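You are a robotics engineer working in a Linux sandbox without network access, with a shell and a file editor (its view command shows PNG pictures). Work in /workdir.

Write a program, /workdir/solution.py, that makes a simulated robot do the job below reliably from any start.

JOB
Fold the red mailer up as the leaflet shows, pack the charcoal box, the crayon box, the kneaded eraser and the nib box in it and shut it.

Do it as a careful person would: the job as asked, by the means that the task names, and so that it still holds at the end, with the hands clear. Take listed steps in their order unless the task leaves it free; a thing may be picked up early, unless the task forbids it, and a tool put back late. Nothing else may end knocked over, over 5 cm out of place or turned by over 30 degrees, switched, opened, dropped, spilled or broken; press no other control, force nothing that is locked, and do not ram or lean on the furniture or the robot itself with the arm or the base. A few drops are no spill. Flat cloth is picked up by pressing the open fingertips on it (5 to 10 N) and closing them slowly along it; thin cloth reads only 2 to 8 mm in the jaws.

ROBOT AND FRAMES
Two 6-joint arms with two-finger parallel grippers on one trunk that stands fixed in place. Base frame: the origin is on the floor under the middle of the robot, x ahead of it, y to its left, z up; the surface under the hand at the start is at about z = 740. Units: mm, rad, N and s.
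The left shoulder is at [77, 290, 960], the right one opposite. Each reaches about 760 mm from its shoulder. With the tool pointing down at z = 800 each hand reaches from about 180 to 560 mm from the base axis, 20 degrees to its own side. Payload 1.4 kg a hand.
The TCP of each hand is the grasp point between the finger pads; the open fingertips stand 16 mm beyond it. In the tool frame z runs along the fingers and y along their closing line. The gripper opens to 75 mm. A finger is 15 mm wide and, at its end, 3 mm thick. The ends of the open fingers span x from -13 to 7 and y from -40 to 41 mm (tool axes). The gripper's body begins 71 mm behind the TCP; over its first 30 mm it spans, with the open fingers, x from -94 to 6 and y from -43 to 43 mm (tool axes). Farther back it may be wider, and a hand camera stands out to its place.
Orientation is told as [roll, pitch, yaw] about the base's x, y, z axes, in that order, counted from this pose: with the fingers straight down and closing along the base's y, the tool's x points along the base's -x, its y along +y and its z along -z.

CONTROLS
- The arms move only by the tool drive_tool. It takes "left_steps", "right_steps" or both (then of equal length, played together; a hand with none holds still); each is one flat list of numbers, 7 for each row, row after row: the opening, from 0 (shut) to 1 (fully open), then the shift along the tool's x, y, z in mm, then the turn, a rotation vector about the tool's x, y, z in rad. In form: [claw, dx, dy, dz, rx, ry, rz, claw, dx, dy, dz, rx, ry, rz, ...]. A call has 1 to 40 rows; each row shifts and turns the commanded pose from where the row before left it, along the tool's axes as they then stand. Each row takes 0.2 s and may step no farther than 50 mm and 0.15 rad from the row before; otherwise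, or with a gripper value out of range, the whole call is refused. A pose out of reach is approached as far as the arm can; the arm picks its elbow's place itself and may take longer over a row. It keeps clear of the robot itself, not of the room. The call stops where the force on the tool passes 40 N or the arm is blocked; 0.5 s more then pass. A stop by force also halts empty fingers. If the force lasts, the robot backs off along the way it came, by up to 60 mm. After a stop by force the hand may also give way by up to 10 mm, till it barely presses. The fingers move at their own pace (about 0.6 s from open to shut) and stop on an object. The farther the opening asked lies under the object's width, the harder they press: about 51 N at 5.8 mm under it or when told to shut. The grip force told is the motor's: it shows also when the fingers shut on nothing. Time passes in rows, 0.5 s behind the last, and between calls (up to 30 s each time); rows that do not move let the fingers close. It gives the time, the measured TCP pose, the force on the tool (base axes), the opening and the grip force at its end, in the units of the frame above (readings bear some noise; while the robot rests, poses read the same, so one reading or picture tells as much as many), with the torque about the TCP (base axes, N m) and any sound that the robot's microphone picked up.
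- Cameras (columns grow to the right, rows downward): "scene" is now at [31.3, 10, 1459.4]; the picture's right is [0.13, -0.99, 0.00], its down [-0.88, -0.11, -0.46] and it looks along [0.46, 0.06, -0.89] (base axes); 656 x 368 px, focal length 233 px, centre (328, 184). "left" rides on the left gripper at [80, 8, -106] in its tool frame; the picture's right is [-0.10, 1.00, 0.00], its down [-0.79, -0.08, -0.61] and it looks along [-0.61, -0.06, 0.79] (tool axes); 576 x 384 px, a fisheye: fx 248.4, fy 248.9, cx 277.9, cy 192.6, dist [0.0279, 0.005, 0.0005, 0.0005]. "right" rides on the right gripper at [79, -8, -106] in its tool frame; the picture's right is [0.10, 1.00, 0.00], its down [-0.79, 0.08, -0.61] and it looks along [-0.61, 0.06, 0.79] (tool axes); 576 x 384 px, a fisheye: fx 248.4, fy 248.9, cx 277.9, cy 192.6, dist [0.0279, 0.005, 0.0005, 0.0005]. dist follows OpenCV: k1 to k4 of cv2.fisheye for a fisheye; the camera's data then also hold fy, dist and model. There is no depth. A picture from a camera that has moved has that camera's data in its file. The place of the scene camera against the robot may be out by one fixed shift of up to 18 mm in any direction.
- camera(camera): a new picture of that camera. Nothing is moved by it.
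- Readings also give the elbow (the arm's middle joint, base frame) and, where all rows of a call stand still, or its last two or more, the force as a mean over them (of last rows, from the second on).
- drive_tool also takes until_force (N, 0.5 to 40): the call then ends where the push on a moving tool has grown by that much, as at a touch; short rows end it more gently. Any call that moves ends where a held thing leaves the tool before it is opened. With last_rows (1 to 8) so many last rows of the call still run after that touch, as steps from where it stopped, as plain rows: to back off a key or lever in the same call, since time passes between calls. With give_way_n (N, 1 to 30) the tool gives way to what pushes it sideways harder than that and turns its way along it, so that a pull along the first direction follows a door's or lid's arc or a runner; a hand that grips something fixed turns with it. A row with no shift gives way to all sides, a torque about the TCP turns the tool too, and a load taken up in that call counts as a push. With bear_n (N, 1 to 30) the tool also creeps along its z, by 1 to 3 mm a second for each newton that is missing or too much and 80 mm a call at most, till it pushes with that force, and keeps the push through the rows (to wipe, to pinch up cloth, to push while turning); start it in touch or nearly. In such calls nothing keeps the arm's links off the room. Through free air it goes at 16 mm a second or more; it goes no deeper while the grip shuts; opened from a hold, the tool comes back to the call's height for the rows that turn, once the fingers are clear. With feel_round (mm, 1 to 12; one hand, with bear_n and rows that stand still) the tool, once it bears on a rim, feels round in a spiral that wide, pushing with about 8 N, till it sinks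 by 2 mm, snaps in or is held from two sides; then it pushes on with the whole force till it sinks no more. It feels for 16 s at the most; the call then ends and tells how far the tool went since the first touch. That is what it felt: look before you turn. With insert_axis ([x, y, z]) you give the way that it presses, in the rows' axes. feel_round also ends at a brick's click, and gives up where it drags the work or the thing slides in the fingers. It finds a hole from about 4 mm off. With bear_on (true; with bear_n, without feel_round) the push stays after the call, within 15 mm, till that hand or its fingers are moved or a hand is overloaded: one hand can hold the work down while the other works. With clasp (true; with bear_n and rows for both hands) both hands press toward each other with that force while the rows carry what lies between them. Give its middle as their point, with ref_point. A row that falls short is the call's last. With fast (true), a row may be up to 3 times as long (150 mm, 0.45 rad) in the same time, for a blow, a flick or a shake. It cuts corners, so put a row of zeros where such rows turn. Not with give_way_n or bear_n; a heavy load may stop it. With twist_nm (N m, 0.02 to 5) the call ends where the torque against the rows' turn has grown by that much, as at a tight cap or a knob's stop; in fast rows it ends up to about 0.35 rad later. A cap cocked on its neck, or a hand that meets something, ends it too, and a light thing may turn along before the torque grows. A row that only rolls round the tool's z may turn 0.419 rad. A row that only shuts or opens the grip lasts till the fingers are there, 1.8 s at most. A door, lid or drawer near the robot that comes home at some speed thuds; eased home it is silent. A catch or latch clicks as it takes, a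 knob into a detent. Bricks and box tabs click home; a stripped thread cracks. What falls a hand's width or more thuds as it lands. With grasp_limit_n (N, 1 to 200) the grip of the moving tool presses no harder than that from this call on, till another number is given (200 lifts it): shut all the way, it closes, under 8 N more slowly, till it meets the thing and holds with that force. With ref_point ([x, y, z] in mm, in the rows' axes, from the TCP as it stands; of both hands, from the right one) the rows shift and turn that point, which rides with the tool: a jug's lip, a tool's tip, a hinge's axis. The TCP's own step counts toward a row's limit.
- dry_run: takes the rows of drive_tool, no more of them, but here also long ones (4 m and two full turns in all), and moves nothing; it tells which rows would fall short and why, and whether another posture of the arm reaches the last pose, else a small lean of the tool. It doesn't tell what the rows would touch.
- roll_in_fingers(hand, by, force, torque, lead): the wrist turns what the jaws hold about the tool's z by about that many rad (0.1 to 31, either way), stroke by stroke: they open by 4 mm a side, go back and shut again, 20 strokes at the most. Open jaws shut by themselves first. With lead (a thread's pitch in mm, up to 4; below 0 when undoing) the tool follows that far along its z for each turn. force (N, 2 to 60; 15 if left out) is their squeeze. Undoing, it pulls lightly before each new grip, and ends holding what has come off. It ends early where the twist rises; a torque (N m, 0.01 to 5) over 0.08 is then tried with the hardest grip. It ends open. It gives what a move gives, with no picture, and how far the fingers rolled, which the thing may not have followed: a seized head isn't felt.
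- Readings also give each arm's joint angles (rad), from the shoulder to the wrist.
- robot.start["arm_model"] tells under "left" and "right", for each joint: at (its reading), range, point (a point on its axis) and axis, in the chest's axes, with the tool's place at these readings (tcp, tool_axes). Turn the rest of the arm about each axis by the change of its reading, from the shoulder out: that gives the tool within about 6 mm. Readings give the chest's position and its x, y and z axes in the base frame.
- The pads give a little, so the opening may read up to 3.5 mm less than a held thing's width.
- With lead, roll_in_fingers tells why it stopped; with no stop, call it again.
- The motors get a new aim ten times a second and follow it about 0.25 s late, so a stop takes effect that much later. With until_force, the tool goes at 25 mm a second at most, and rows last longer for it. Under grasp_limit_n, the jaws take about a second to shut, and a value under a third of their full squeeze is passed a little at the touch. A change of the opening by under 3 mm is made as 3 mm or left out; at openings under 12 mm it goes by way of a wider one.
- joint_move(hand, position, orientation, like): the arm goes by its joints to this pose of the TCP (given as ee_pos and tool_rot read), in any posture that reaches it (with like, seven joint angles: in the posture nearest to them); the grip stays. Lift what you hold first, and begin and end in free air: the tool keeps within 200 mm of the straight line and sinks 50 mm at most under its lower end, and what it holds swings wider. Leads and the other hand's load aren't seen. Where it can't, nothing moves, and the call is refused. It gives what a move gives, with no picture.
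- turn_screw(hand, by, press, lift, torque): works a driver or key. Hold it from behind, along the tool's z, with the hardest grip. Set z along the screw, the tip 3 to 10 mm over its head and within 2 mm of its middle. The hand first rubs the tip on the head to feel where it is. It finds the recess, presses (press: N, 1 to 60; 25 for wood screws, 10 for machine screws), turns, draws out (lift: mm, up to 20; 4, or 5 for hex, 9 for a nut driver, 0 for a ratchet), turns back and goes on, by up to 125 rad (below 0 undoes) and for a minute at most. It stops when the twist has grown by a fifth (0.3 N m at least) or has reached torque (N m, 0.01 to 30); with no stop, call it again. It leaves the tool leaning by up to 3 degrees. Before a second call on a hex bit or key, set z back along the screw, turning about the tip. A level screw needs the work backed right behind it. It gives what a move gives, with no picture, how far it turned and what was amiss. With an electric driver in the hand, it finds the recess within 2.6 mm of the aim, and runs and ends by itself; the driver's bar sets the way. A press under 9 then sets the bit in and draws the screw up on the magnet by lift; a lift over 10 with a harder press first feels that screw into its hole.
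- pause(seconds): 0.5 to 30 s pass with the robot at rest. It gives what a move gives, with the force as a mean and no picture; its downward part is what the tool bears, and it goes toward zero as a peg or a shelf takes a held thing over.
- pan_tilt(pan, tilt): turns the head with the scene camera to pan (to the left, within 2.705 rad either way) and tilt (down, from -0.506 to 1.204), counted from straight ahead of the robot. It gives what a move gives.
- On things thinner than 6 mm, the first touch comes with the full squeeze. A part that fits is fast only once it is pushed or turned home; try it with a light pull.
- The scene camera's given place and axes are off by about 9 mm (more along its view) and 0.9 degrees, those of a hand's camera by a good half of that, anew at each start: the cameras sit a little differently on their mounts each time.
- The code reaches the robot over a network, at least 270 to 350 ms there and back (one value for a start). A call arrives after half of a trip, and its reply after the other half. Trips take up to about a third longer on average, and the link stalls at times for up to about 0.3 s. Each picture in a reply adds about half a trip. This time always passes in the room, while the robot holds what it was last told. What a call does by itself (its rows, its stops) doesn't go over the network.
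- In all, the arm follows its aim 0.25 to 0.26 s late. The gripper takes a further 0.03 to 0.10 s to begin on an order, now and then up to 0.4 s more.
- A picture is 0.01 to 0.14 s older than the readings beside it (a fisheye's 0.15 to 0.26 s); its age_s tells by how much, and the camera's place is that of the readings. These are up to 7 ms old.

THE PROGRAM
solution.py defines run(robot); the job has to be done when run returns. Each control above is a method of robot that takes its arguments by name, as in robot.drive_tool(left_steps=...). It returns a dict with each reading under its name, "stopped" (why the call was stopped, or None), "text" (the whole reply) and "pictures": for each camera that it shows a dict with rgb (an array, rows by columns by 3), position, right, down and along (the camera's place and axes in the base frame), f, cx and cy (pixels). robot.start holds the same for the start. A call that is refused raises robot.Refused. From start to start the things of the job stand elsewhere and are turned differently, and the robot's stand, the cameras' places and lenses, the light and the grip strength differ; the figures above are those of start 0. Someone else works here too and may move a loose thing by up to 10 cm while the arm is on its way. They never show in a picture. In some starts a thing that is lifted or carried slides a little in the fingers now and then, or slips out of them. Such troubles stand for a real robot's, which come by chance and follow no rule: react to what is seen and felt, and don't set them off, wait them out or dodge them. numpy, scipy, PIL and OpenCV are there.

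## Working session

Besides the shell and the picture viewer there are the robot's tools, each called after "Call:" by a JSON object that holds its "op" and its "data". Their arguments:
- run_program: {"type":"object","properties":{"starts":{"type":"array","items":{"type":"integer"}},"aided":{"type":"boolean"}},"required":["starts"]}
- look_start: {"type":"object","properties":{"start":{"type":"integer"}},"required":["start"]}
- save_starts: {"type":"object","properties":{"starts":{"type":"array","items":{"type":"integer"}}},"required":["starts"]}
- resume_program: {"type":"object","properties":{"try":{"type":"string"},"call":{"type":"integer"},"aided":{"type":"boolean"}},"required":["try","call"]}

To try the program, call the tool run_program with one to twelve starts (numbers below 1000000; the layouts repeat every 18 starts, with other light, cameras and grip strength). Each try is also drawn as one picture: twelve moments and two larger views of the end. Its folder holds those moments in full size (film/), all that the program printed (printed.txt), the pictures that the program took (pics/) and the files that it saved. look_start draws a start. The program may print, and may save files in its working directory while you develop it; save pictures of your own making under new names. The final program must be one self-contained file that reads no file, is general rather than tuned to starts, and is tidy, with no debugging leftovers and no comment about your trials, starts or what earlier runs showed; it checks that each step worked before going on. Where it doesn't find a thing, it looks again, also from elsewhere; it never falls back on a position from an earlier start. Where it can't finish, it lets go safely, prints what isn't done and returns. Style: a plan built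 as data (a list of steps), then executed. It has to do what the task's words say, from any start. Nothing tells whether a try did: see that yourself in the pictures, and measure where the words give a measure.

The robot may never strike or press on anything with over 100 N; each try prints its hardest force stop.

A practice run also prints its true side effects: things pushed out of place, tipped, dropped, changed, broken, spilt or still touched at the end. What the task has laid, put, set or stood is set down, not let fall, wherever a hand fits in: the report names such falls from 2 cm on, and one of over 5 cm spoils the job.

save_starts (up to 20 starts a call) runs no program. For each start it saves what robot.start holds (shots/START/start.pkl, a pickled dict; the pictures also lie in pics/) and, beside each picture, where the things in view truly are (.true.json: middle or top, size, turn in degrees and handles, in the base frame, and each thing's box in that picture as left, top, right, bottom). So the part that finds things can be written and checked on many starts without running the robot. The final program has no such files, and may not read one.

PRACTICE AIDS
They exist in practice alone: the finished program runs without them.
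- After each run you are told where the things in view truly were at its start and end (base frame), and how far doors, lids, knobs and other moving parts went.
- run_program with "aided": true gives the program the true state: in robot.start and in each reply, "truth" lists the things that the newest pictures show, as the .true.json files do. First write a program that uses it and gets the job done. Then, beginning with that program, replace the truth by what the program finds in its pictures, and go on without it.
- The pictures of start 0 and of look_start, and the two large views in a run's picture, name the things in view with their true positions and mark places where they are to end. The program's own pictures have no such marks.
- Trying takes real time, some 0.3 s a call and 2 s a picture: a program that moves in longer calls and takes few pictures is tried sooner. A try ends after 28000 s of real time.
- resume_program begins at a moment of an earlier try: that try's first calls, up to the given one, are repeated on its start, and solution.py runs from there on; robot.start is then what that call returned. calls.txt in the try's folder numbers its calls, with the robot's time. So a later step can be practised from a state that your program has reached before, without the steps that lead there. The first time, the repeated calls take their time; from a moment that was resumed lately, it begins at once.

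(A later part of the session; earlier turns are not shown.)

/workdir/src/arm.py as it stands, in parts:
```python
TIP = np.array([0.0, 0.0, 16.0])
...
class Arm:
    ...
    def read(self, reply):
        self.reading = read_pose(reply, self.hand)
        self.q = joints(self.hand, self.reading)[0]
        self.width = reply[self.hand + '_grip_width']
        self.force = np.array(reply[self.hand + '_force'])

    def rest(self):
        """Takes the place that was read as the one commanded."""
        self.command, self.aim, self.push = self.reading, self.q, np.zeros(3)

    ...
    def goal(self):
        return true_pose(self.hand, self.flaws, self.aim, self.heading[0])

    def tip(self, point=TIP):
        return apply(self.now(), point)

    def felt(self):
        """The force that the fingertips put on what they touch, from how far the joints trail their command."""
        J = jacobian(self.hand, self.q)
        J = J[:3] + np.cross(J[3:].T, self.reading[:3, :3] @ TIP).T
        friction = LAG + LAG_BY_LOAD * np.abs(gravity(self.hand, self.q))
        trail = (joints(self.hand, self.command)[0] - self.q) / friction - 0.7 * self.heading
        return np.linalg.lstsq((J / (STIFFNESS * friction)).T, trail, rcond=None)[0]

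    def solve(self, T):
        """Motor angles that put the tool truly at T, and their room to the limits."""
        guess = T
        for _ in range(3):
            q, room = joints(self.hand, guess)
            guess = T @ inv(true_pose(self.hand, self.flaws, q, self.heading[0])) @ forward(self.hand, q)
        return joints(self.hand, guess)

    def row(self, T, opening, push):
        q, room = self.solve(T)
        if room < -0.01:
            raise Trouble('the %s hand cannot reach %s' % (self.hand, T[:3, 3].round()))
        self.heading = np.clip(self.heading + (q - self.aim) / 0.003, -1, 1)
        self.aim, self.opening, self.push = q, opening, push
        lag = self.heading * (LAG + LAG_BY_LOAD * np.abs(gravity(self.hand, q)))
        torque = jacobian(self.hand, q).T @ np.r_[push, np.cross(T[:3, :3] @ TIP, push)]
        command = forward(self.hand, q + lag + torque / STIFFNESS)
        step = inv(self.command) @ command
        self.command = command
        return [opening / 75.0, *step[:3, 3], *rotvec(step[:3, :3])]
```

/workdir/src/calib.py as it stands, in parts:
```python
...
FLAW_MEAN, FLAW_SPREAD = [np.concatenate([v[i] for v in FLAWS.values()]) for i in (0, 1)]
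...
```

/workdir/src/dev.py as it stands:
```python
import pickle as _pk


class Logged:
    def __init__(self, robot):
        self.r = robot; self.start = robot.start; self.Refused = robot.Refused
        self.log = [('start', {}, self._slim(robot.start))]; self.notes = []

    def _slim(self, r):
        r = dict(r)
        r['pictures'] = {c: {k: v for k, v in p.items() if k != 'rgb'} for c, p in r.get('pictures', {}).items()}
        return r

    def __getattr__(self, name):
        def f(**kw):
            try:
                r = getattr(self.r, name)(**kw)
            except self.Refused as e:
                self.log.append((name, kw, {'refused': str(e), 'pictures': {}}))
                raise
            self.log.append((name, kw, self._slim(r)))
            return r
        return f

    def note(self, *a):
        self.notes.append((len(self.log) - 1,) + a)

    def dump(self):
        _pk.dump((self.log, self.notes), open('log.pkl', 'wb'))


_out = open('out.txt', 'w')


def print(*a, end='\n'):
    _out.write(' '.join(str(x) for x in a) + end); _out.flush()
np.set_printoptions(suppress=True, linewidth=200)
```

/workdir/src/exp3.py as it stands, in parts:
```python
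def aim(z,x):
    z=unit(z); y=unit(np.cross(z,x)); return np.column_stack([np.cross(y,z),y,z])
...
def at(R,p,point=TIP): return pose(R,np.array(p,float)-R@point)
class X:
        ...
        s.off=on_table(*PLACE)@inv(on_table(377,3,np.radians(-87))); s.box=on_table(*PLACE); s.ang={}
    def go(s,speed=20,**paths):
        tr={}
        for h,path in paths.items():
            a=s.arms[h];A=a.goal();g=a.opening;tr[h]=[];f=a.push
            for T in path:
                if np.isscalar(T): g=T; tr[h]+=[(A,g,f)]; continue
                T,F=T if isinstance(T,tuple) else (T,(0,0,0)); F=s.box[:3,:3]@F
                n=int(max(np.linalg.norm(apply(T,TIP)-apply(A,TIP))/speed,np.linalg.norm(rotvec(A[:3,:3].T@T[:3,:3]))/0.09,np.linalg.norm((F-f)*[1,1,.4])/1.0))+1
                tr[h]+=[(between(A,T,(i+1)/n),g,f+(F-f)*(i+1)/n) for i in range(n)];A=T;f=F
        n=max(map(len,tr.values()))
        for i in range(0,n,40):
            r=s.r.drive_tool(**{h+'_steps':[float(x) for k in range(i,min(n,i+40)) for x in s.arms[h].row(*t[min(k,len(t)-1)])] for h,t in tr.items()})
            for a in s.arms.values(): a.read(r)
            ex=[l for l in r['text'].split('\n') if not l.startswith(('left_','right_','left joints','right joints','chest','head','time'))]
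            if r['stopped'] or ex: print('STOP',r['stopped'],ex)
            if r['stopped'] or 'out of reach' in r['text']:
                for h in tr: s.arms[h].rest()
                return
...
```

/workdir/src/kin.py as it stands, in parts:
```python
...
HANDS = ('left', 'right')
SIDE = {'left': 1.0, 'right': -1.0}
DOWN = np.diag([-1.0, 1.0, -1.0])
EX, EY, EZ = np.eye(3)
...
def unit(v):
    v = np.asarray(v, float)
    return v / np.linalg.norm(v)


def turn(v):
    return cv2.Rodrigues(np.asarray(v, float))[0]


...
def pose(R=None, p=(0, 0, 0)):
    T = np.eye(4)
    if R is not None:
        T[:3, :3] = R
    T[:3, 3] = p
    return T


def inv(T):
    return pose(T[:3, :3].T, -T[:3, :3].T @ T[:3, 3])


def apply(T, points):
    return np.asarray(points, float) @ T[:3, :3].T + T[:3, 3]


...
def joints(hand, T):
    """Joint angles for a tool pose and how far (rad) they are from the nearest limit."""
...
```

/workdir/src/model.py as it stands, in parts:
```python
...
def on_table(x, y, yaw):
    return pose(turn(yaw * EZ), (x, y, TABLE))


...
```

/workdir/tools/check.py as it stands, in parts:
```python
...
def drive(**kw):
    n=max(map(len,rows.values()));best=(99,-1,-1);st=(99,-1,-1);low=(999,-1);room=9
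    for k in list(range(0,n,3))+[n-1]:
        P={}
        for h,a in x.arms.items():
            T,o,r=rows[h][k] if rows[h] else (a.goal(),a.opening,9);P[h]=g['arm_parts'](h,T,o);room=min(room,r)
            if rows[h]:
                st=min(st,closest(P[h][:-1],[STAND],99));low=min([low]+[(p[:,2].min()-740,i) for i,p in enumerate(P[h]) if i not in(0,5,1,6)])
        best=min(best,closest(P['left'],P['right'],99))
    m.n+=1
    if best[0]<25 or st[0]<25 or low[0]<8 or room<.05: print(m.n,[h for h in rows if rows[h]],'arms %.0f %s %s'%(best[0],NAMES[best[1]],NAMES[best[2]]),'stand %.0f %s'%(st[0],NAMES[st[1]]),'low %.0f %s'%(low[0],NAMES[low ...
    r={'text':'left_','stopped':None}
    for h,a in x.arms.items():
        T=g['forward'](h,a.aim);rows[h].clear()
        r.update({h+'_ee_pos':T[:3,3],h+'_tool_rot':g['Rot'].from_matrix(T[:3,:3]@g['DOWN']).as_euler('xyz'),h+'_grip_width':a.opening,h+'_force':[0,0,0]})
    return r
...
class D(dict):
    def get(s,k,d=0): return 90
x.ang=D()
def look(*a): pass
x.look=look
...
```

View /workdir/pics/t.png

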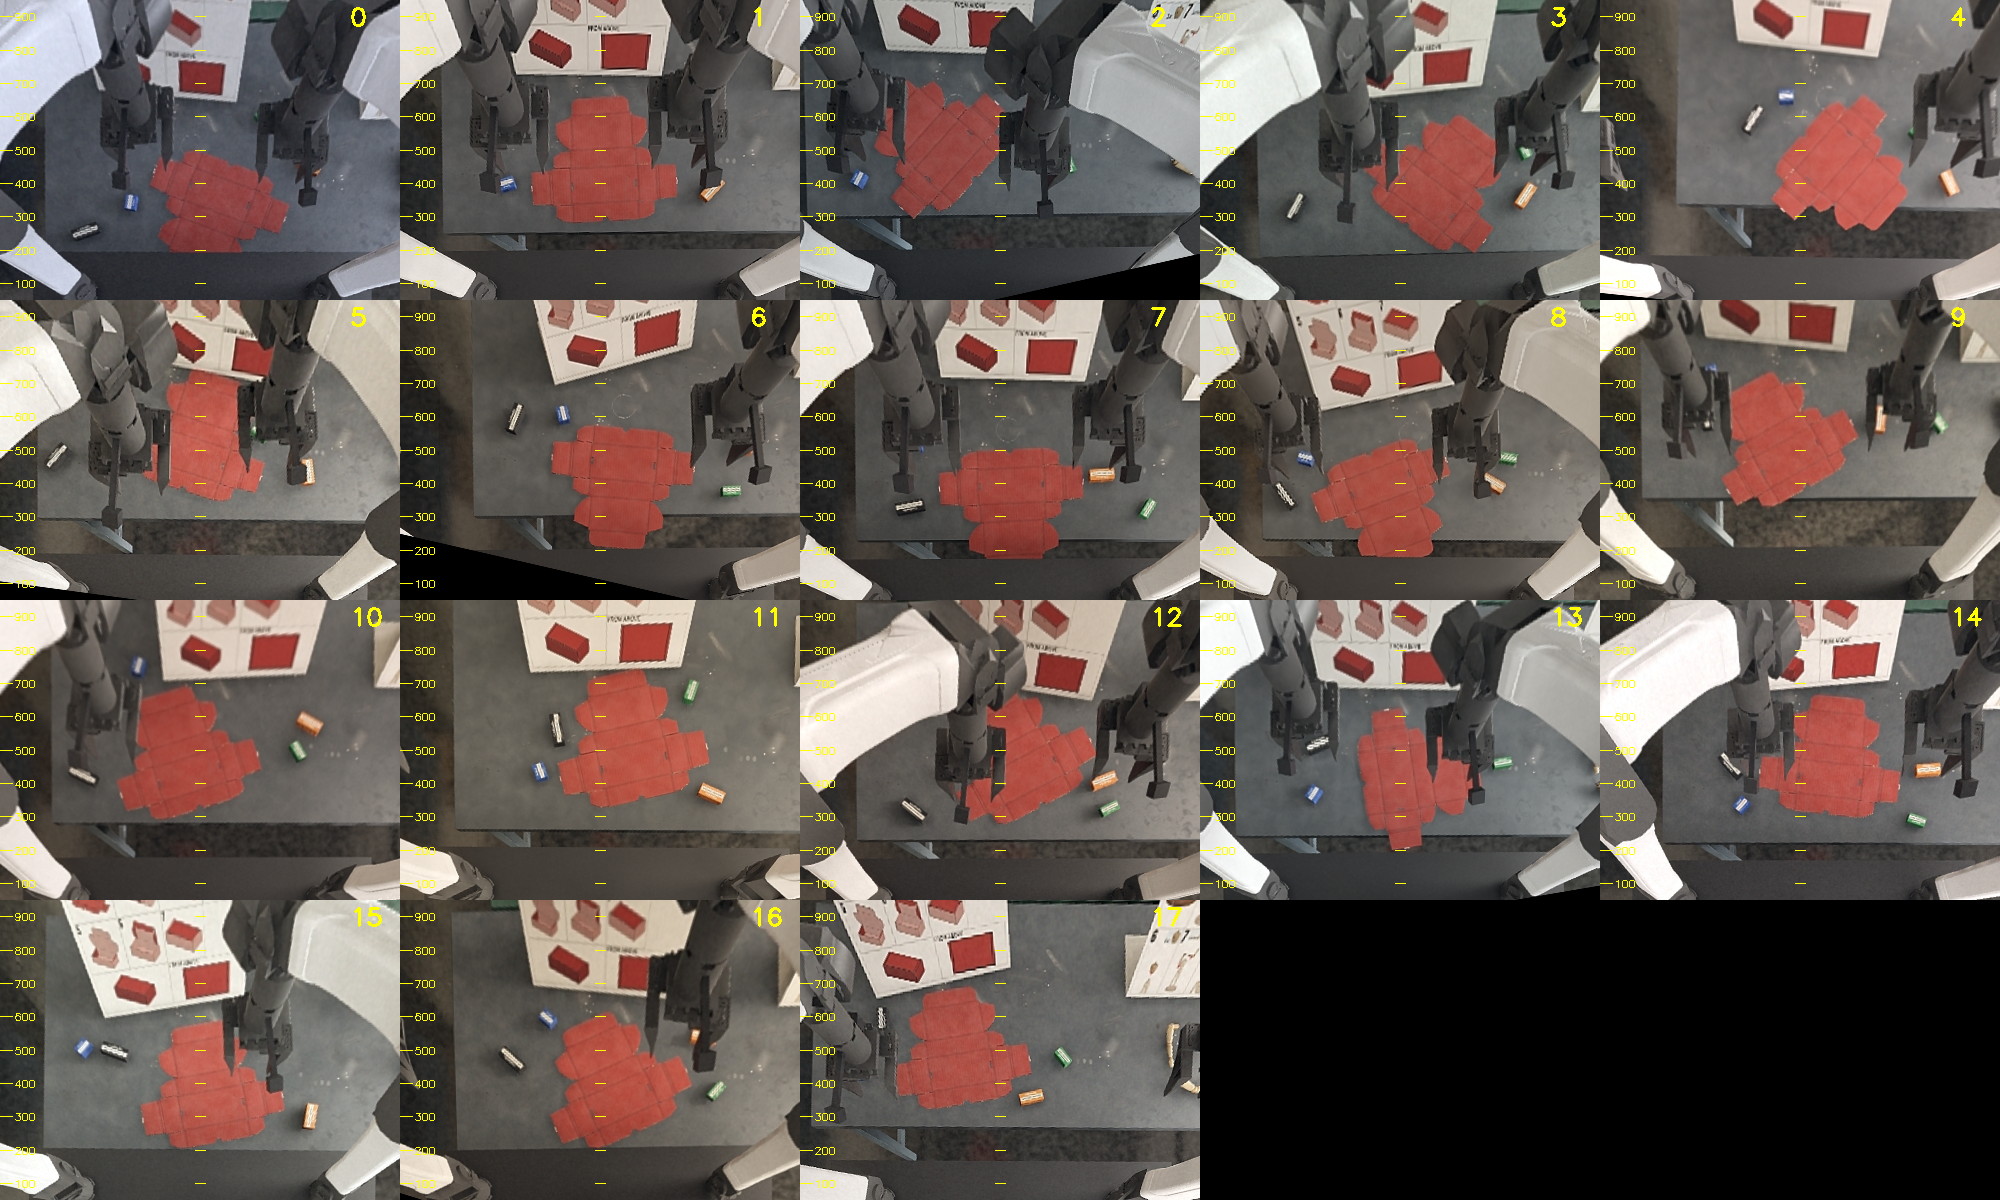

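```bash
cd /workdir && cat > tools/view.py <<'EOF'
from mock import *
def slabs(g,B,angles):
    F=g['frames'](angles)
    return {n:g['apply'](B@F[n],np.vstack([p[3]+[0,0,1.5],p[3]-[0,0,1.5]])) for n,p in g['PANELS'].items()}
def render(parts,az,el,centre,scale=1.2,size=(480,400),label=''):
    """parts: list of (points,bgr). z-buffer, orthographic; az = where the viewer stands (deg, base frame)"""
    a,e=np.radians([az,el]);d=-np.array([np.cos(a)*np.cos(e),np.sin(a)*np.cos(e),np.sin(e)])
    r=np.array([-np.sin(a),np.cos(a),0]);dn=np.cross(d,r);M=np.array([r,dn,d])
    im=np.full((size[1],size[0],3),235,np.uint8);zb=np.full(im.shape[:2],1e9,np.float32);idb=np.zeros(im.shape[:2],np.int32)
    for k,(P,c) in enumerate(parts):
        Q=(P-centre)@M.T*scale+[size[0]/2,size[1]/2,0];h=ConvexHull(Q)
        for s,eq in zip(h.simplices,h.equations):
            if eq[2]>-1e-3: continue
            t=Q[s];x0,y0=np.clip(np.floor(t[:,:2].min(0)),0,size).astype(int);x1,y1=np.clip(np.ceil(t[:,:2].max(0))+1,0,size).astype(int)
            if x1<=x0 or y1<=y0: continue
            m=np.zeros((y1-y0,x1-x0),np.uint8);cv2.fillConvexPoly(m,((t[:,:2]-[x0,y0])*16).astype(np.int32),1,shift=4)
            z=np.clip(-(eq[0]*np.arange(x0,x1)[None]+eq[1]*np.arange(y0,y1)[:,None]+eq[3])/eq[2],t[:,2].min(),t[:,2].max())
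            m=(m>0)&(z<zb[y0:y1,x0:x1]);zb[y0:y1,x0:x1][m]=z[m];idb[y0:y1,x0:x1][m]=k+1
            im[y0:y1,x0:x1][m]=np.array(c)*(0.55+0.45*abs(eq[:3]@[.3,.5,.81]))
    ed=(idb!=np.roll(idb,1,0))|(idb!=np.roll(idb,1,1));im[ed]=im[ed]*0.6
    cv2.putText(im,label,(4,16),0,.5,(0,0,0));return im
def scene(g,B,angles,hands):
    parts=[(p,(70,70,230)) for p in slabs(g,B,angles).values()]
    for h,(T,w) in hands.items(): parts+=[(p,(230,160,90) if h=='left' else (110,200,110)) for p in g['arm_parts'](h,T,w)[:-1]]
    return parts
def views(g,B,angles,hands,label='',which=((180,8),(270,3),(180,89)),**k):
    p=scene(g,B,angles,hands);return [render(p,az,el,B[:3,3]+[0,0,90],label=label,**k) for az,el in which]
EOF
cat > src/m1.py <<'EOF'
def ori(s,a,b):
    return turn(np.radians(b)*EX)@turn(s*np.radians(a)*EY)@aim(-EZ,s*EX)
def ori2(s,a,b):
    return turn(s*np.radians(a)*EY)@turn(np.radians(b)*EX)@aim(-EZ,-EY)
def hold(x,p,f=15,R=None,w=75,h='left'):
    B=x.box;RL=ori(-1,35,0) if R is None else R;a=x.arms[h];U=a.goal();U[2,3]=max(U[2,3],830)
    x.go(**{h:[U,w,B@at(RL,[*p,80]),B@at(RL,[*p,12])]})
    x.go(4,**{h:[B@at(RL,[*p,5]),(B@at(RL,[*p,2]),(0,0,-3)),(B@at(RL,[*p,2]),(0,0,-f))]}); x.rep(h); x.H=B@at(RL,[*p,2]); x.hf=f
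def tau(an,k): return k*min(an,an-.57*(an-8.5))
def front(x,tops=(90,120,150,165,178)):
    B=x.box;a=x.arms['right'];u=-EY;hinge=np.array([35,-51.6,1.5]);L=52.1;f=9
    v=lambda an:u*np.cos(np.radians(an))+EZ*np.sin(np.radians(an))
    R=ori(1,25,7);pt=TIP+6*EX-2.5*EY*np.sign(R[:,1]@u)
    def rep(t=''): print('   ',t,'pad',apply(inv(B),a.tip(pt)).round(1),'goal',apply(inv(B)@a.goal(),pt).round(1),(B[:3,:3].T@a.felt()).round(1),end='');x.look('right')
    P=lambda p,F=(0,0,0),R=R:(B@at(R,p,pt),np.array(F,float))
    x.go(right=[0,P(hinge+u*(L+8)+70*EZ),P(hinge+u*(L+8)+8*EZ)]);x.go(3,right=[P(hinge+u*(L+8)-1.5*EZ,(0,0,-1))])
    x.go(3,right=[P(hinge+u*L-1.5*EZ,-u*f-1.5*EZ)],left=[(x.H,u*f*.7-x.hf*EZ)]);rep('at')
    for an in (10,25,40):
        x.go(2,right=[P(hinge+L*v(an)-v(an+90),-f*v(an/2)+1.5*v(an+90))]); rep(an)
    x.go(3,right=[P(hinge+L*v(40)),P(hinge+(L+12)*v(35))],left=[(x.H,-x.hf*EZ)]); rep('off')
    if x.ang.get('front wall',0)>8:
      R2=ori(1,30,25)
      x.go(6,right=[P(hinge+(L+12)*v(4),R=R2)])
      W=lambda an,k:P(hinge+L*v(an)-1.5*v(an+90)-12*v(max(an,70)),tau(an,k)/42*v(an+90),ori(1,30,25))
      lo=20
      for top in tops:
        x.go(5,right=[W(an,4) for an in [*range(lo,top,10),top]]); rep(top);lo=top
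      x.go(5,right=[W(top,9)]); rep(top)
      x.go(8,right=[W(an,0) for an in range(top,50,-15)]); rep()
    x.go(right=[P(hinge+u*(L+8)+60*EZ+60*EX)])
def main(x):
    x.go(right=[pose(DOWN,[330,-220,850])]);hold(x,(-25,52),18)
    front(x)
    x.look('scene')
EOF
./build.sh kin.py cam.py model.py calib.py shape.py arm.py dev.py cal1.py exp3.py m1.py && python tools/check.py
```

```text
11 ['right'] arms 73 f-4 body stand 15 cyl low 31 f+2 room 0.41
12 ['right'] arms 51 f-4 body stand 19 cyl low 31 f+2 room 0.42
14 ['right'] arms 14 f-4 body stand 92 m4 low 48 f+2 room 0.67
15 ['right'] arms 9 f-4 body stand 89 m4 low 38 f+2 room 0.71
16 ['right'] arms 9 f-4 body stand 86 m4 low 29 f+2 room 0.72
17 ['right'] arms 9 f-4 body stand 86 m4 low 29 f+2 room 0.73
18 ['right'] arms 9 f-4 body stand 58 body low 29 f+2 room 0.53
ok 19
```

```bash
cd /workdir && sed -i 's/hold(x,(-25,52),18)/hold(x,(-35,60),18)/' src/m1.py && ./build.sh kin.py cam.py model.py calib.py shape.py arm.py dev.py cal1.py exp3.py m1.py && python tools/check.py
```

```text
11 ['right'] arms 82 f-4 body stand 15 cyl low 31 f+2 room 0.41
12 ['right'] arms 61 f-4 body stand 19 cyl low 31 f+2 room 0.42
14 ['right'] arms 25 f-4 body stand 92 m4 low 48 f+2 room 0.67
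15 ['right'] arms 19 f-4 body stand 89 m4 low 38 f+2 room 0.71
16 ['right'] arms 18 f-4 body stand 86 m4 low 29 f+2 room 0.72
17 ['right'] arms 18 f-4 body stand 86 m4 low 29 f+2 room 0.73
18 ['right'] arms 18 f-4 body stand 58 body low 29 f+2 room 0.53
ok 19
```

Call:
{"op": "run_program", "data": {"starts": [1], "aided": true}}

```text
start 1: the program ran to its end; ended at 37 s after 17 calls; force stops 0; side effects: kit box is still touched; kit box back is still touched; picture: runs/014_start1/film.png
truly, at the start (base frame, mm): red mailer middle [377.0, 3.0, 741.0], turned -87.0 degrees; charcoal box middle [542.0, 316.0, 748.0], turned -117.0 degrees; red mailer inside top [381.0, 3.0, 743.0], turned -87.0 degrees; crayon box middle [357.0, -305.0, 748.0], turned -44.0 degrees; kneaded eraser middle [378.0, 283.0, 748.0], turned 107.0 degrees; nib box middle [585.0, -254.0, 748.0], turned 97.0 degrees; red mailer right front ear middle [306.0, -118.0, 741.0], turned to -0.0 degrees (shut 90.0, open 0.0); red mailer left front ear middle [295.0, 117.0, 741.0], turned to -0.0 degrees (shut 90.0, open 0.0); red mailer left wall top middle [370.0, 158.0, 741.0], turned to -0.0 degrees (shut 90.0, open 0.0); red mailer left inner wall middle [368.0, 187.0, 741.0], turned to 0.0 degrees (shut 90.0, open 0.0); red mailer left outer wall middle [371.0, 128.0, 741.0], turned to -0.0 degrees (shut 90.0, open 0.0); red mailer right outer wall middle [383.0, -122.0, 741.0], turned to -0.0 degrees (shut 90.0, open 0.0); red mailer right wall top middle [384.0, -152.0, 741.0], turned to -0.0 degrees (shut 90.0, open 0.0); red mailer right inner wall middle [386.0, -180.0, 741.0], turned to 0.0 degrees (shut 90.0, open 0.0); red mailer front wall middle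 [299.0, -1.0, 741.0], turned to 0.0 degrees (shut 90.0, open 0.0); red mailer left back ear middle [448.0, 124.0, 741.0], turned to 0.0 degrees (shut 90.0, open 0.0)
truly, at the end (base frame, mm): red mailer middle [378.0, 2.0, 742.0], turned -87.0 degrees; charcoal box middle [542.0, 316.0, 748.0], turned -117.0 degrees; red mailer inside top [382.0, 3.0, 743.0], turned -87.0 degrees; crayon box middle [357.0, -305.0, 748.0], turned -44.0 degrees; kneaded eraser middle [378.0, 283.0, 748.0], turned 107.0 degrees; nib box middle [585.0, -254.0, 748.0], turned 97.0 degrees; red mailer back wall middle [456.0, 7.0, 741.0], turned to -0.0 degrees (shut 90.0, open 0.0); red mailer left back ear middle [448.0, 124.0, 742.0], turned to 0.1 degrees (shut 90.0, open 0.0); red mailer right front ear middle [308.0, -119.0, 742.0], turned to 0.0 degrees (shut 90.0, open 0.0); red mailer left outer wall middle [371.0, 127.0, 742.0], turned to 0.1 degrees (shut 90.0, open 0.0); red mailer lid middle [532.0, 10.0, 741.0], turned to 0.0 degrees (shut 90.0, open 0.0); red mailer left lid wing middle [527.0, 116.0, 742.0], turned to 0.1 degrees (shut 90.0, open 0.0); red mailer left wall top middle [370.0, 157.0, 742.0], turned to -0.0 degrees (shut 90.0, open 0.0); red mailer front wall middle [300.0, -2.0, 742.0], turned to -0.0 degrees (shut 90.0, open 0.0); red mailer right outer wall middle [384.0, -122.0, 742.0], turned to 0.0 degrees (shut 90.0, open 0.0); red mailer left inner wall middle [368.0, 186.0, 742.0], turned to -0.0 degrees (shut 90.0, open 0.0)
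truly, parts that move: red mailer right front ear turns from 90 (shut) to 0 (open) degrees: -0 at the start, -0 to -0 on the way, 0 at the end; red mailer left front ear turns from 90 (shut) to 0 (open) degrees: -0 at the start, -0 to -0 on the way, 0 at the end; red mailer left wall top turns from 90 (shut) to 0 (open) degrees: -0 at the start, -0 to -0 on the way, -0 at the end; red mailer left inner wall turns from 90 (shut) to 0 (open) degrees: 0 at the start, 0 to 0 on the way, -0 at the end; red mailer left outer wall turns from 90 (shut) to 0 (open) degrees: -0 at the start, -0 to 0.1 on the way, 0.1 at the end; red mailer right outer wall turns from 90 (shut) to 0 (open) degrees: -0 at the start, -0 to -0 on the way, 0 at the end; red mailer right wall top turns from 90 (shut) to 0 (open) degrees: -0 at the start, -0 to -0 on the way, -0 at the end; red mailer right inner wall turns from 90 (shut) to 0 (open) degrees: 0 at the start, 0 to 0 on the way, -0 at the end
```

```bash
cd /workdir && cat $(ls -d runs/* | tail -1)/out.txt
```

```text
 left tip [-38.   55.6   1.7] goal [-35.  60.   2.] F [  0.3   0.2 -17.8] 74.7
    at pad [  32.6 -101.3    1.9] goal [  35.  -103.7    0. ] [ 0.   8.5 -1.7]  look 7 [ 0.  0. -0.] 0 {}
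    10 pad [  32.2 -100.6    9.3] goal [  35.  -103.1    9.6] [1.  8.4 3.9]  look 9 [ 0.05  1.   -0.  ] 0 {'front wall': 7.3}
    25 pad [ 15.4 -33.6  55.1] goal [ 35.  -99.2  22.6] [ 0.9 -0.1  1.3]  look 11 [ 1.05  0.95 -0.  ] 0 {}
    40 pad [ 20.5 -27.5  63.7] goal [ 35.  -92.2  34.2] [ 0.6 -0.2  1. ]  look 13 [ 1.05  0.95 -0.  ] 0 {}
    off pad [  36.5 -104.5   37. ] goal [  35.  -104.1   38.3] [-0.1  0.1  0.5]  look 15 [ 1.05  0.95 -0.  ] 0 {}
  look 17 [ 1.05  0.95 -0.  ] 0 {}
```

```bash
cd /workdir && python - <<'EOF'
s=open('src/arm.py').read()
s=s.replace("self.reading, self.q, np.zeros(3)","self.reading, self.q, np.zeros(6)")
s=s.replace("np.r_[push, np.cross(T[:3, :3] @ TIP, push)]","push")
s=s.replace("def felt(self):","def felt(self, point=TIP):").replace("self.reading[:3, :3] @ TIP).T","self.reading[:3, :3] @ point).T")
open('src/arm.py','w').write(s)
s=open('src/exp3.py').read()
s=s.replace("T,F=T if isinstance(T,tuple) else (T,(0,0,0)); F=s.box[:3,:3]@F","T,F,pt=(*T,TIP)[:3] if isinstance(T,tuple) else (T,(0,0,0),TIP); F=s.box[:3,:3]@F; F=np.r_[F,np.cross(T[:3,:3]@pt,F)]")
s=s.replace("(F-f)*[1,1,.4]","(F-f)[:3]*[1,1,.4]")
s=s.replace("def go(s,speed=20,**paths)","def go(s,speed=20,opt={},**paths)").replace("r=s.r.drive_tool(**{","r=s.r.drive_tool(**opt,**{")
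s=s.replace("for a in s.arms.values(): a.read(r)","s.last=r\n            for a in s.arms.values(): a.read(r)")
open('src/exp3.py','w').write(s)
s=open('src/m1.py').read()
i=s.index("    x.go(right=[0,P(hinge+u*(L+8)+70*EZ)");j=s.index("    if x.ang.get('front wall',0)>8")
s=s[:i]+'''    R1=ori(1,20,3);sg=np.sign(R1[1,1]);tipA=lambda w:TIP+6*EX+sg*w/2*EY
    A=hinge+[0,4,0.5]
    Q=lambda b,w,F=0,dz=0,k=1:(B@at(ori(1,20,b),A+dz*EZ,tipA(w)),-F*EZ,tipA(w*k))
    x.go(right=[64,Q(3,64,0,70),Q(3,64,0,10)]);x.go(3,right=[Q(3,64,3),Q(3,64,25,k=.7)])
    def rep2(t): print('   ',t,'anchor',apply(inv(B),a.tip(tipA(a.width))).round(1),'rear',apply(inv(B),a.tip(tipA(-a.width))).round(1),a.width,x.last['right_grasp_force'],end='');x.look('right')
    rep2('down')
    x.go(3,opt=dict(grasp_limit_n=15),right=[40,Q(3,56,25,k=.7),40,40]);rep2('shut')
    for b in (-7,-20,-42):
        x.go(3,right=[Q(b,56,25,k=1.4)]);rep2(b)
    x.go(4,right=[70,Q(-42,70,5),Q(-42,70,0,10),Q(0,70,0,60)]);rep2('off')
    x.go(right=[P(hinge+u*(L+12)+60*EZ+30*EX),0]);x.box=B=x.true
    hold(x,(-35,60),18)
'''+s[j:]
s=s.replace("x.go(right=[pose(DOWN,[330,-220,850])]);hold(x,(-35,60),18)","x.go(right=[pose(DOWN,[330,-220,850])],left=[pose(DOWN,[330,250,900])])")
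open('src/m1.py','w').write(s)
EOF
sed -i "s/h+'_force':\[0,0,0\]/h+'_force':[0,0,0],h+'_grasp_force':0/" tools/check.py; sed -i "s/def look(\*a): pass/def look(*a): x.true=x.box/" tools/check.py
./build.sh kin.py cam.py model.py calib.py shape.py arm.py dev.py cal1.py exp3.py m1.py && python tools/check.py
```

```text
7 ['right'] arms 99 upper upper stand 99 upper low 28 f-2 room 0.01
8 ['right'] arms 99 upper upper stand 90 f+4 low 18 f-2 room 0.00
12 ['right'] arms 99 upper upper stand 15 cyl low 31 f+2 room 0.41
13 ['right'] arms 61 f-4 body stand 19 cyl low 31 f+2 room 0.42
15 ['right'] arms 25 f-4 body stand 92 m4 low 48 f+2 room 0.67
16 ['right'] arms 19 f-4 body stand 89 m4 low 38 f+2 room 0.71
17 ['right'] arms 18 f-4 body stand 86 m4 low 29 f+2 room 0.72
18 ['right'] arms 18 f-4 body stand 86 m4 low 29 f+2 room 0.73
19 ['right'] arms 18 f-4 body stand 58 body low 29 f+2 room 0.53
ok 20
```

Call:
{"op": "run_program", "data": {"starts": [1], "aided": true}}

```text
start 1: the program ran to its end; ended at 48 s after 19 calls; force stops 0; side effects: kit box is still touched; kit box back is still touched; picture: runs/015_start1/film.png
truly, at the start (base frame, mm): red mailer middle [377.0, 3.0, 741.0], turned -87.0 degrees; charcoal box middle [542.0, 316.0, 748.0], turned -117.0 degrees; red mailer inside top [381.0, 3.0, 743.0], turned -87.0 degrees; crayon box middle [357.0, -305.0, 748.0], turned -44.0 degrees; kneaded eraser middle [378.0, 283.0, 748.0], turned 107.0 degrees; nib box middle [585.0, -254.0, 748.0], turned 97.0 degrees; red mailer right front ear middle [306.0, -118.0, 741.0], turned to -0.0 degrees (shut 90.0, open 0.0); red mailer left front ear middle [295.0, 117.0, 741.0], turned to -0.0 degrees (shut 90.0, open 0.0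); red mailer left wall top middle [370.0, 158.0, 741.0], turned to -0.0 degrees (shut 90.0, open 0.0); red mailer left inner wall middle [368.0, 187.0, 741.0], turned to 0.0 degrees (shut 90.0, open 0.0); red mailer left outer wall middle [371.0, 128.0, 741.0], turned to -0.0 degrees (shut 90.0, open 0.0); red mailer right outer wall middle [383.0, -122.0, 741.0], turned to -0.0 degrees (shut 90.0, open 0.0); red mailer right wall top middle [384.0, -152.0, 741.0], turned to -0.0 degrees (shut 90.0, open 0.0); red mailer right inner wall middle [386.0, -180.0, 741.0], turned to 0.0 degrees (shut 90.0, open 0.0); red mailer front wall middle [299.0, -1.0, 741.0], turned to 0.0 degrees (shut 90.0, open 0.0); red mailer left back ear middle [448.0, 124.0, 741.0], turned to 0.0 degrees (shut 90.0, open 0.0)
truly, at the end (base frame, mm): red mailer middle [374.0, 3.0, 741.0], turned -88.0 degrees; charcoal box middle [542.0, 316.0, 748.0], turned -117.0 degrees; red mailer inside top [378.0, 3.0, 743.0], turned -88.0 degrees; crayon box middle [357.0, -305.0, 748.0], turned -44.0 degrees; kneaded eraser middle [378.0, 283.0, 748.0], turned 107.0 degrees; nib box middle [585.0, -254.0, 748.0], turned 97.0 degrees; red mailer back wall middle [453.0, 6.0, 741.0], turned to -0.0 degrees (shut 90.0, open 0.0); red mailer left back ear middle [446.0, 123.0, 742.0], turned to 0.0 degrees (shut 90.0, open 0.0); red mailer right front ear middle [303.0, -117.0, 743.0], turned to 0.0 degrees (shut 90.0, open 0.0); red mailer left outer wall middle [369.0, 128.0, 742.0], turned to 0.0 degrees (shut 90.0, open 0.0); red mailer lid middle [529.0, 9.0, 742.0], turned to 0.0 degrees (shut 90.0, open 0.0); red mailer left lid wing middle [525.0, 115.0, 742.0], turned to 0.0 degrees (shut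 90.0, open 0.0); red mailer left wall top middle [368.0, 158.0, 742.0], turned to -0.0 degrees (shut 90.0, open 0.0); red mailer front wall middle [297.0, 0.0, 743.0], turned to 3.8 degrees (shut 90.0, open 0.0); red mailer right outer wall middle [379.0, -122.0, 742.0], turned to 0.0 degrees (shut 90.0, open 0.0); red mailer right wall top middle [381.0, -152.0, 742.0], turned to -0.0 degrees (shut 90.0, open 0.0)
truly, parts that move: red mailer right front ear turns from 90 (shut) to 0 (open) degrees: -0 at the start, -0 to -0 on the way, 0 at the end; red mailer left front ear turns from 90 (shut) to 0 (open) degrees: -0 at the start, -0 to -0 on the way, 0 at the end; red mailer left wall top turns from 90 (shut) to 0 (open) degrees: -0 at the start, -0 to -0 on the way, -0 at the end; red mailer left inner wall turns from 90 (shut) to 0 (open) degrees: 0 at the start, 0 to 0 on the way, -0 at the end; red mailer left outer wall turns from 90 (shut) to 0 (open) degrees: -0 at the start, -0 to -0 on the way, 0 at the end; red mailer right outer wall turns from 90 (shut) to 0 (open) degrees: -0 at the start, -0 to -0 on the way, 0 at the end; red mailer right wall top turns from 90 (shut) to 0 (open) degrees: -0 at the start, -0 to -0 on the way, -0 at the end; red mailer right inner wall turns from 90 (shut) to 0 (open) degrees: 0 at the start, 0 to 0 on the way, -0 at the end
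```

```bash
cd /workdir && cat $(ls -d runs/* | tail -1)/out.txt
```

```text
    down anchor [ 46.7 -57.   -3.5] rear [  46.8 -121.    -4.7] 64.0 0.1  look 4 [ 0.  0. -0.] 0 {}
    shut anchor [ 44.3 -59.8  -2.4] rear [  44.3 -110.5   -3.2] 50.7 13.2  look 6 [-0.16 -3.   -0.02] 0 {}
    -7 anchor [ 42.3 -58.9  -0.4] rear [  42.3 -109.     7.6] 50.7 12.8  look 8 [-0.16 -3.   -0.02] 0 {'front wall': 10.8}
    -20 anchor [ 40.7 -57.7   1.5] rear [  40.3 -101.4   18.7] 47.0 0.0  look 10 [-0.16 -3.   -0.02] 0 {'front wall': 1.9}
    -42 anchor [ 37.6 -55.5   1.5] rear [ 37.  -84.1  27.8] 38.9 0.1  look 12 [-0.16 -3.   -0.02] 0 {'front wall': 3.5}
    off anchor [ 35.9 -47.7  60. ] rear [  35.5 -117.3   60.4] 69.6 0.1  look 14 [-0.16 -3.   -0.02] 0 {'front wall': 3.8}
 left tip [-38.1  55.7   1.9] goal [-35.  60.   2.] F [  0.5   0.2 -18. ] 74.7
  look 19 [0. 0. 0.] 0 {'front wall': 3.8}
```

```bash
cd /workdir && cat > src/m3.py <<'EOF'
def ori(s,a,b):
    return turn(np.radians(b)*EX)@turn(s*np.radians(a)*EY)@aim(-EZ,s*EX)
def ori2(s,a,b):
    return turn(s*np.radians(a)*EY)@turn(np.radians(b)*EX)@aim(-EZ,-EY)
def main(x):
    rng=np.random.default_rng(0);B=on_table(380,0,-np.pi/2)
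    for a in x.arms.values(): a.flaws=FLAW_MEAN.copy()
    def note(sp): x.r.note(sp,{h:(a.aim.copy(),joints(h,a.command)[0],a.q.copy(),a.heading.copy()) for h,a in x.arms.items()})
    for i in range(12):
        T={}
        for h in HANDS:
            s=-SIDE[h]
            while 1:
                T[h]=B@at((ori if i>=6 else ori2)(s,rng.uniform(10,45),rng.uniform(-10,30)),[s*rng.uniform(110,170),rng.uniform(-20,80),rng.uniform(80,110)])
                if x.arms[h].solve(T[h])[1]>.3: break
        x.go(**{h:[T[h]] for h in HANDS});note(20)
        for k in range(4):
            sp=(2,4,8,4)[k];d=unit(rng.normal(size=3))*rng.uniform(8,25) if k<3 else -EZ*12
            for h in HANDS: T[h]=pose(None,d)@T[h]
            x.go(sp,**{h:[T[h]] for h in HANDS});note(sp)
EOF
./build.sh kin.py cam.py model.py calib.py shape.py arm.py dev.py cal1.py exp3.py m3.py && python tools/check.py
```

```text
ok 60
```

Call:
{"op": "run_program", "data": {"starts": [1,2,9], "aided": true}}

```text
start 1: the program ran to its end; ended at 112 s after 60 calls; force stops 0; side effects: none; picture: runs/016_start1/film.png
truly, at the start (base frame, mm): red mailer middle [377.0, 3.0, 741.0], turned -87.0 degrees; charcoal box middle [542.0, 316.0, 748.0], turned -117.0 degrees; red mailer inside top [381.0, 3.0, 743.0], turned -87.0 degrees; crayon box middle [357.0, -305.0, 748.0], turned -44.0 degrees; kneaded eraser middle [378.0, 283.0, 748.0], turned 107.0 degrees; nib box middle [585.0, -254.0, 748.0], turned 97.0 degrees; red mailer right front ear middle [306.0, -118.0, 741.0], turned to -0.0 degrees (shut 90.0, open 0.0); red mailer left front ear middle [295.0, 117.0, 741.0], turned to -0.0 degrees (shut 90.0, open 0.0); red mailer left wall top middle [370.0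, 158.0, 741.0], turned to -0.0 degrees (shut 90.0, open 0.0); red mailer left inner wall middle [368.0, 187.0, 741.0], turned to 0.0 degrees (shut 90.0, open 0.0); red mailer left outer wall middle [371.0, 128.0, 741.0], turned to -0.0 degrees (shut 90.0, open 0.0); red mailer right outer wall middle [383.0, -122.0, 741.0], turned to -0.0 degrees (shut 90.0, open 0.0); red mailer right wall top middle [384.0, -152.0, 741.0], turned to -0.0 degrees (shut 90.0, open 0.0); red mailer right inner wall middle [386.0, -180.0, 741.0], turned to 0.0 degrees (shut 90.0, open 0.0); red mailer front wall middle [299.0, -1.0, 741.0], turned to 0.0 degrees (shut 90.0, open 0.0); red mailer left back ear middle [448.0, 124.0, 741.0], turned to 0.0 degrees (shut 90.0, open 0.0)
truly, at the end (base frame, mm): red mailer middle [377.0, 3.0, 741.0], turned -87.0 degrees; charcoal box middle [542.0, 316.0, 748.0], turned -117.0 degrees; red mailer inside top [381.0, 3.0, 743.0], turned -87.0 degrees; crayon box middle [357.0, -305.0, 748.0], turned -44.0 degrees; kneaded eraser middle [378.0, 283.0, 748.0], turned 107.0 degrees; nib box middle [585.0, -254.0, 748.0], turned 97.0 degrees; red mailer right back ear middle [459.0, -110.0, 741.0], turned to 0.0 degrees (shut 90.0, open 0.0); red mailer right wall top middle [384.0, -152.0, 741.0], turned to -0.0 degrees (shut 90.0, open 0.0); red mailer right outer wall middle [383.0, -122.0, 741.0], turned to -0.0 degrees (shut 90.0, open 0.0); red mailer right inner wall middle [386.0, -180.0, 741.0], turned to 0.0 degrees (shut 90.0, open 0.0); red mailer left outer wall middle [371.0, 128.0, 741.0], turned to -0.0 degrees (shut 90.0, open 0.0); red mailer left wall top middle [370.0, 158.0, 741.0], turned to -0.0 degrees (shut 90.0,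 open 0.0); red mailer left inner wall middle [368.0, 187.0, 741.0], turned to 0.0 degrees (shut 90.0, open 0.0); red mailer left back ear middle [448.0, 124.0, 741.0], turned to 0.0 degrees (shut 90.0, open 0.0); red mailer left front ear middle [295.0, 117.0, 741.0], turned to -0.0 degrees (shut 90.0, open 0.0); red mailer right lid wing middle [537.0, -95.0, 741.0], turned to 0.0 degrees (shut 90.0, open 0.0)
truly, parts that move: red mailer right front ear turns from 90 (shut) to 0 (open) degrees: -0 at the start, -0 to -0 on the way, -0 at the end; red mailer left front ear turns from 90 (shut) to 0 (open) degrees: -0 at the start, -0 to -0 on the way, -0 at the end; red mailer left wall top turns from 90 (shut) to 0 (open) degrees: -0 at the start, -0 to -0 on the way, -0 at the end; red mailer left inner wall turns from 90 (shut) to 0 (open) degrees: 0 at the start, 0 to 0 on the way, 0 at the end; red mailer left outer wall turns from 90 (shut) to 0 (open) degrees: -0 at the start, -0 to -0 on the way, -0 at the end; red mailer right outer wall turns from 90 (shut) to 0 (open) degrees: -0 at the start, -0 to -0 on the way, -0 at the end; red mailer right wall top turns from 90 (shut) to 0 (open) degrees: -0 at the start, -0 to -0 on the way, -0 at the end; red mailer right inner wall turns from 90 (shut) to 0 (open) degrees: 0 at the start, 0 to 0 on the way, 0 at the end

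start 2: the program ran to its end; ended at 112 s after 60 calls; force stops 0; side effects: none; picture: runs/016_start2/film.png
truly, at the start (base frame, mm): red mailer middle [465.0, 150.0, 741.0], turned -43.0 degrees; charcoal box middle [525.0, 444.0, 748.0], turned 3.0 degrees; red mailer inside top [468.0, 153.0, 743.0], turned -43.0 degrees; crayon box middle [671.0, -55.0, 748.0], turned 101.0 degrees; kneaded eraser middle [395.0, 415.0, 748.0], turned -29.0 degrees; nib box middle [432.0, -204.0, 748.0], turned -159.0 degrees; red mailer left wall top middle [352.0, 255.0, 741.0], turned to -0.0 degrees (shut 90.0, open 0.0); red mailer left inner wall middle [330.0, 275.0, 741.0], turned to -0.0 degrees (shut 90.0, open 0.0); red mailer left outer wall middle [373.0, 235.0, 741.0], turned to -0.0 degrees (shut 90.0, open 0.0); red mailer left front ear middle [327.0, 174.0, 741.0], turned to -0.0 degrees (shut 90.0, open 0.0); red mailer left back ear middle [431.0, 286.0, 741.0], turned to 0.0 degrees (shut 90.0, open 0.0); red mailer front wall middle [412.0, 93.0, 741.0], turned to 0.0 degrees (shut 90.0, open 0.0); red mailer left lid wing middle [493.0, 335.0, 741.0], turned to 0.0 degrees (shut 90.0, open 0.0); red mailer back wall middle [518.0, 207.0, 741.0], turned to -0.0 degrees (shut 90.0, open 0.0); red mailer right front ear middle [498.0, 14.0, 741.0], turned to -0.0 degrees (shut 90.0, open 0.0); red mailer lid middle [570.0, 262.0, 741.0], turned to -0.0 degrees (shut 90.0, open 0.0)
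truly, at the end (base frame, mm): red mailer middle [465.0, 150.0, 741.0], turned -43.0 degrees; charcoal box middle [525.0, 444.0, 748.0], turned 3.0 degrees; red mailer inside top [468.0, 153.0, 743.0], turned -43.0 degrees; crayon box middle [671.0, -55.0, 748.0], turned 101.0 degrees; kneaded eraser middle [395.0, 415.0, 748.0], turned -29.0 degrees; nib box middle [432.0, -204.0, 748.0], turned -159.0 degrees; red mailer front wall middle [412.0, 93.0, 741.0], turned to 0.0 degrees (shut 90.0, open 0.0); red mailer left front ear middle [327.0, 174.0, 741.0], turned to -0.0 degrees (shut 90.0, open 0.0); red mailer left outer wall middle [373.0, 235.0, 741.0], turned to -0.0 degrees (shut 90.0, open 0.0); red mailer left wall top middle [352.0, 255.0, 741.0], turned to -0.0 degrees (shut 90.0, open 0.0); red mailer left inner wall middle [330.0, 275.0, 741.0], turned to -0.0 degrees (shut 90.0, open 0.0); red mailer back wall middle [518.0, 207.0, 741.0], turned to -0.0 degrees (shut 90.0, open 0.0); red mailer right front ear middle [498.0, 14.0, 741.0], turned to -0.0 degrees (shut 90.0, open 0.0); red mailer left back ear middle [431.0, 286.0, 741.0], turned to 0.0 degrees (shut 90.0, open 0.0); red mailer right outer wall middle [556.0, 64.0, 741.0], turned to -0.0 degrees (shut 90.0, open 0.0); red mailer right wall top middle [578.0, 44.0, 741.0], turned to -0.0 degrees (shut 90.0, open 0.0)
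truly, parts that move: red mailer left wall top turns from 90 (shut) to 0 (open) degrees: -0 at the start, -0 to -0 on the way, -0 at the end; red mailer left inner wall turns from 90 (shut) to 0 (open) degrees: -0 at the start, -0 to -0 on the way, -0 at the end; red mailer left outer wall turns from 90 (shut) to 0 (open) degrees: -0 at the start, -0 to -0 on the way, -0 at the end; red mailer left front ear turns from 90 (shut) to 0 (open) degrees: -0 at the start, -0 to -0 on the way, -0 at the end; red mailer left back ear turns from 90 (shut) to 0 (open) degrees: 0 at the start, 0 to 0 on the way, 0 at the end; red mailer front wall turns from 90 (shut) to 0 (open) degrees: 0 at the start, 0 to 0 on the way, 0 at the end; red mailer left lid wing turns from 90 (shut) to 0 (open) degrees: 0 at the start, 0 to 0 on the way, 0 at the end; red mailer back wall turns from 90 (shut) to 0 (open) degrees: -0 at the start, -0 to -0 on the way, -0 at the end

start 9: the program ran to its end; ended at 112 s after 60 calls; force stops 0; side effects: none; picture: runs/016_start9/film.png
truly, at the start (base frame, mm): red mailer middle [460.0, 33.0, 741.0], turned -61.0 degrees; charcoal box middle [580.0, 281.0, 748.0], turned 8.0 degrees; red mailer inside top [463.0, 35.0, 743.0], turned -61.0 degrees; crayon box middle [564.0, -234.0, 748.0], turned 174.0 degrees; kneaded eraser middle [702.0, 268.0, 748.0], turned -73.0 degrees; nib box middle [554.0, -408.0, 748.0], turned -143.0 degrees; red mailer left inner wall middle [371.0, 194.0, 741.0], turned to -0.0 degrees (shut 90.0, open 0.0); red mailer left wall top middle [385.0, 168.0, 741.0], turned to -0.0 degrees (shut 90.0, open 0.0); red mailer left outer wall middle [399.0, 142.0, 741.0], turned to -0.0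 degrees (shut 90.0, open 0.0); red mailer left front ear middle [336.0, 98.0, 741.0], turned to -0.0 degrees (shut 90.0, open 0.0); red mailer right front ear middle [450.0, -107.0, 741.0], turned to -0.0 degrees (shut 90.0, open 0.0); red mailer left back ear middle [470.0, 173.0, 741.0], turned to 0.0 degrees (shut 90.0, open 0.0); red mailer front wall middle [392.0, -5.0, 741.0], turned to 0.0 degrees (shut 90.0, open 0.0); red mailer right outer wall middle [520.0, -76.0, 741.0], turned to -0.0 degrees (shut 90.0, open 0.0); red mailer right wall top middle [535.0, -103.0, 741.0], turned to -0.0 degrees (shut 90.0, open 0.0); red mailer left lid wing middle [544.0, 201.0, 741.0], turned to 0.0 degrees (shut 90.0, open 0.0)
truly, at the end (base frame, mm): red mailer middle [460.0, 33.0, 741.0], turned -61.0 degrees; charcoal box middle [580.0, 281.0, 748.0], turned 8.0 degrees; red mailer inside top [463.0, 35.0, 743.0], turned -61.0 degrees; crayon box middle [564.0, -234.0, 748.0], turned 174.0 degrees; kneaded eraser middle [702.0, 268.0, 748.0], turned -73.0 degrees; nib box middle [554.0, -408.0, 748.0], turned -143.0 degrees; red mailer right front ear middle [450.0, -107.0, 741.0], turned to -0.0 degrees (shut 90.0, open 0.0); red mailer left outer wall middle [399.0, 142.0, 741.0], turned to -0.0 degrees (shut 90.0, open 0.0); red mailer left wall top middle [385.0, 168.0, 741.0], turned to -0.0 degrees (shut 90.0, open 0.0); red mailer left inner wall middle [371.0, 194.0, 741.0], turned to -0.0 degrees (shut 90.0, open 0.0); red mailer left front ear middle [336.0, 98.0, 741.0], turned to -0.0 degrees (shut 90.0, open 0.0); red mailer right wall top middle [535.0, -103.0, 741.0], turned to -0.0 degrees (shut 90.0, open 0.0); red mailer right outer wall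 middle [520.0, -76.0, 741.0], turned to -0.0 degrees (shut 90.0, open 0.0); red mailer right inner wall middle [549.0, -128.0, 741.0], turned to 0.0 degrees (shut 90.0, open 0.0); red mailer left back ear middle [470.0, 173.0, 741.0], turned to 0.0 degrees (shut 90.0, open 0.0); red mailer front wall middle [392.0, -5.0, 741.0], turned to 0.0 degrees (shut 90.0, open 0.0)
truly, parts that move: red mailer left inner wall turns from 90 (shut) to 0 (open) degrees: -0 at the start, -0 to -0 on the way, -0 at the end; red mailer left wall top turns from 90 (shut) to 0 (open) degrees: -0 at the start, -0 to -0 on the way, -0 at the end; red mailer left outer wall turns from 90 (shut) to 0 (open) degrees: -0 at the start, -0 to -0 on the way, -0 at the end; red mailer left front ear turns from 90 (shut) to 0 (open) degrees: -0 at the start, -0 to -0 on the way, -0 at the end; red mailer right front ear turns from 90 (shut) to 0 (open) degrees: -0 at the start, -0 to -0 on the way, -0 at the end; red mailer left back ear turns from 90 (shut) to 0 (open) degrees: 0 at the start, 0 to 0 on the way, 0 at the end; red mailer front wall turns from 90 (shut) to 0 (open) degrees: 0 at the start, 0 to 0 on the way, 0 at the end; red mailer right outer wall turns from 90 (shut) to 0 (open) degrees: -0 at the start, -0 to -0 on the way, -0 at the end
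```

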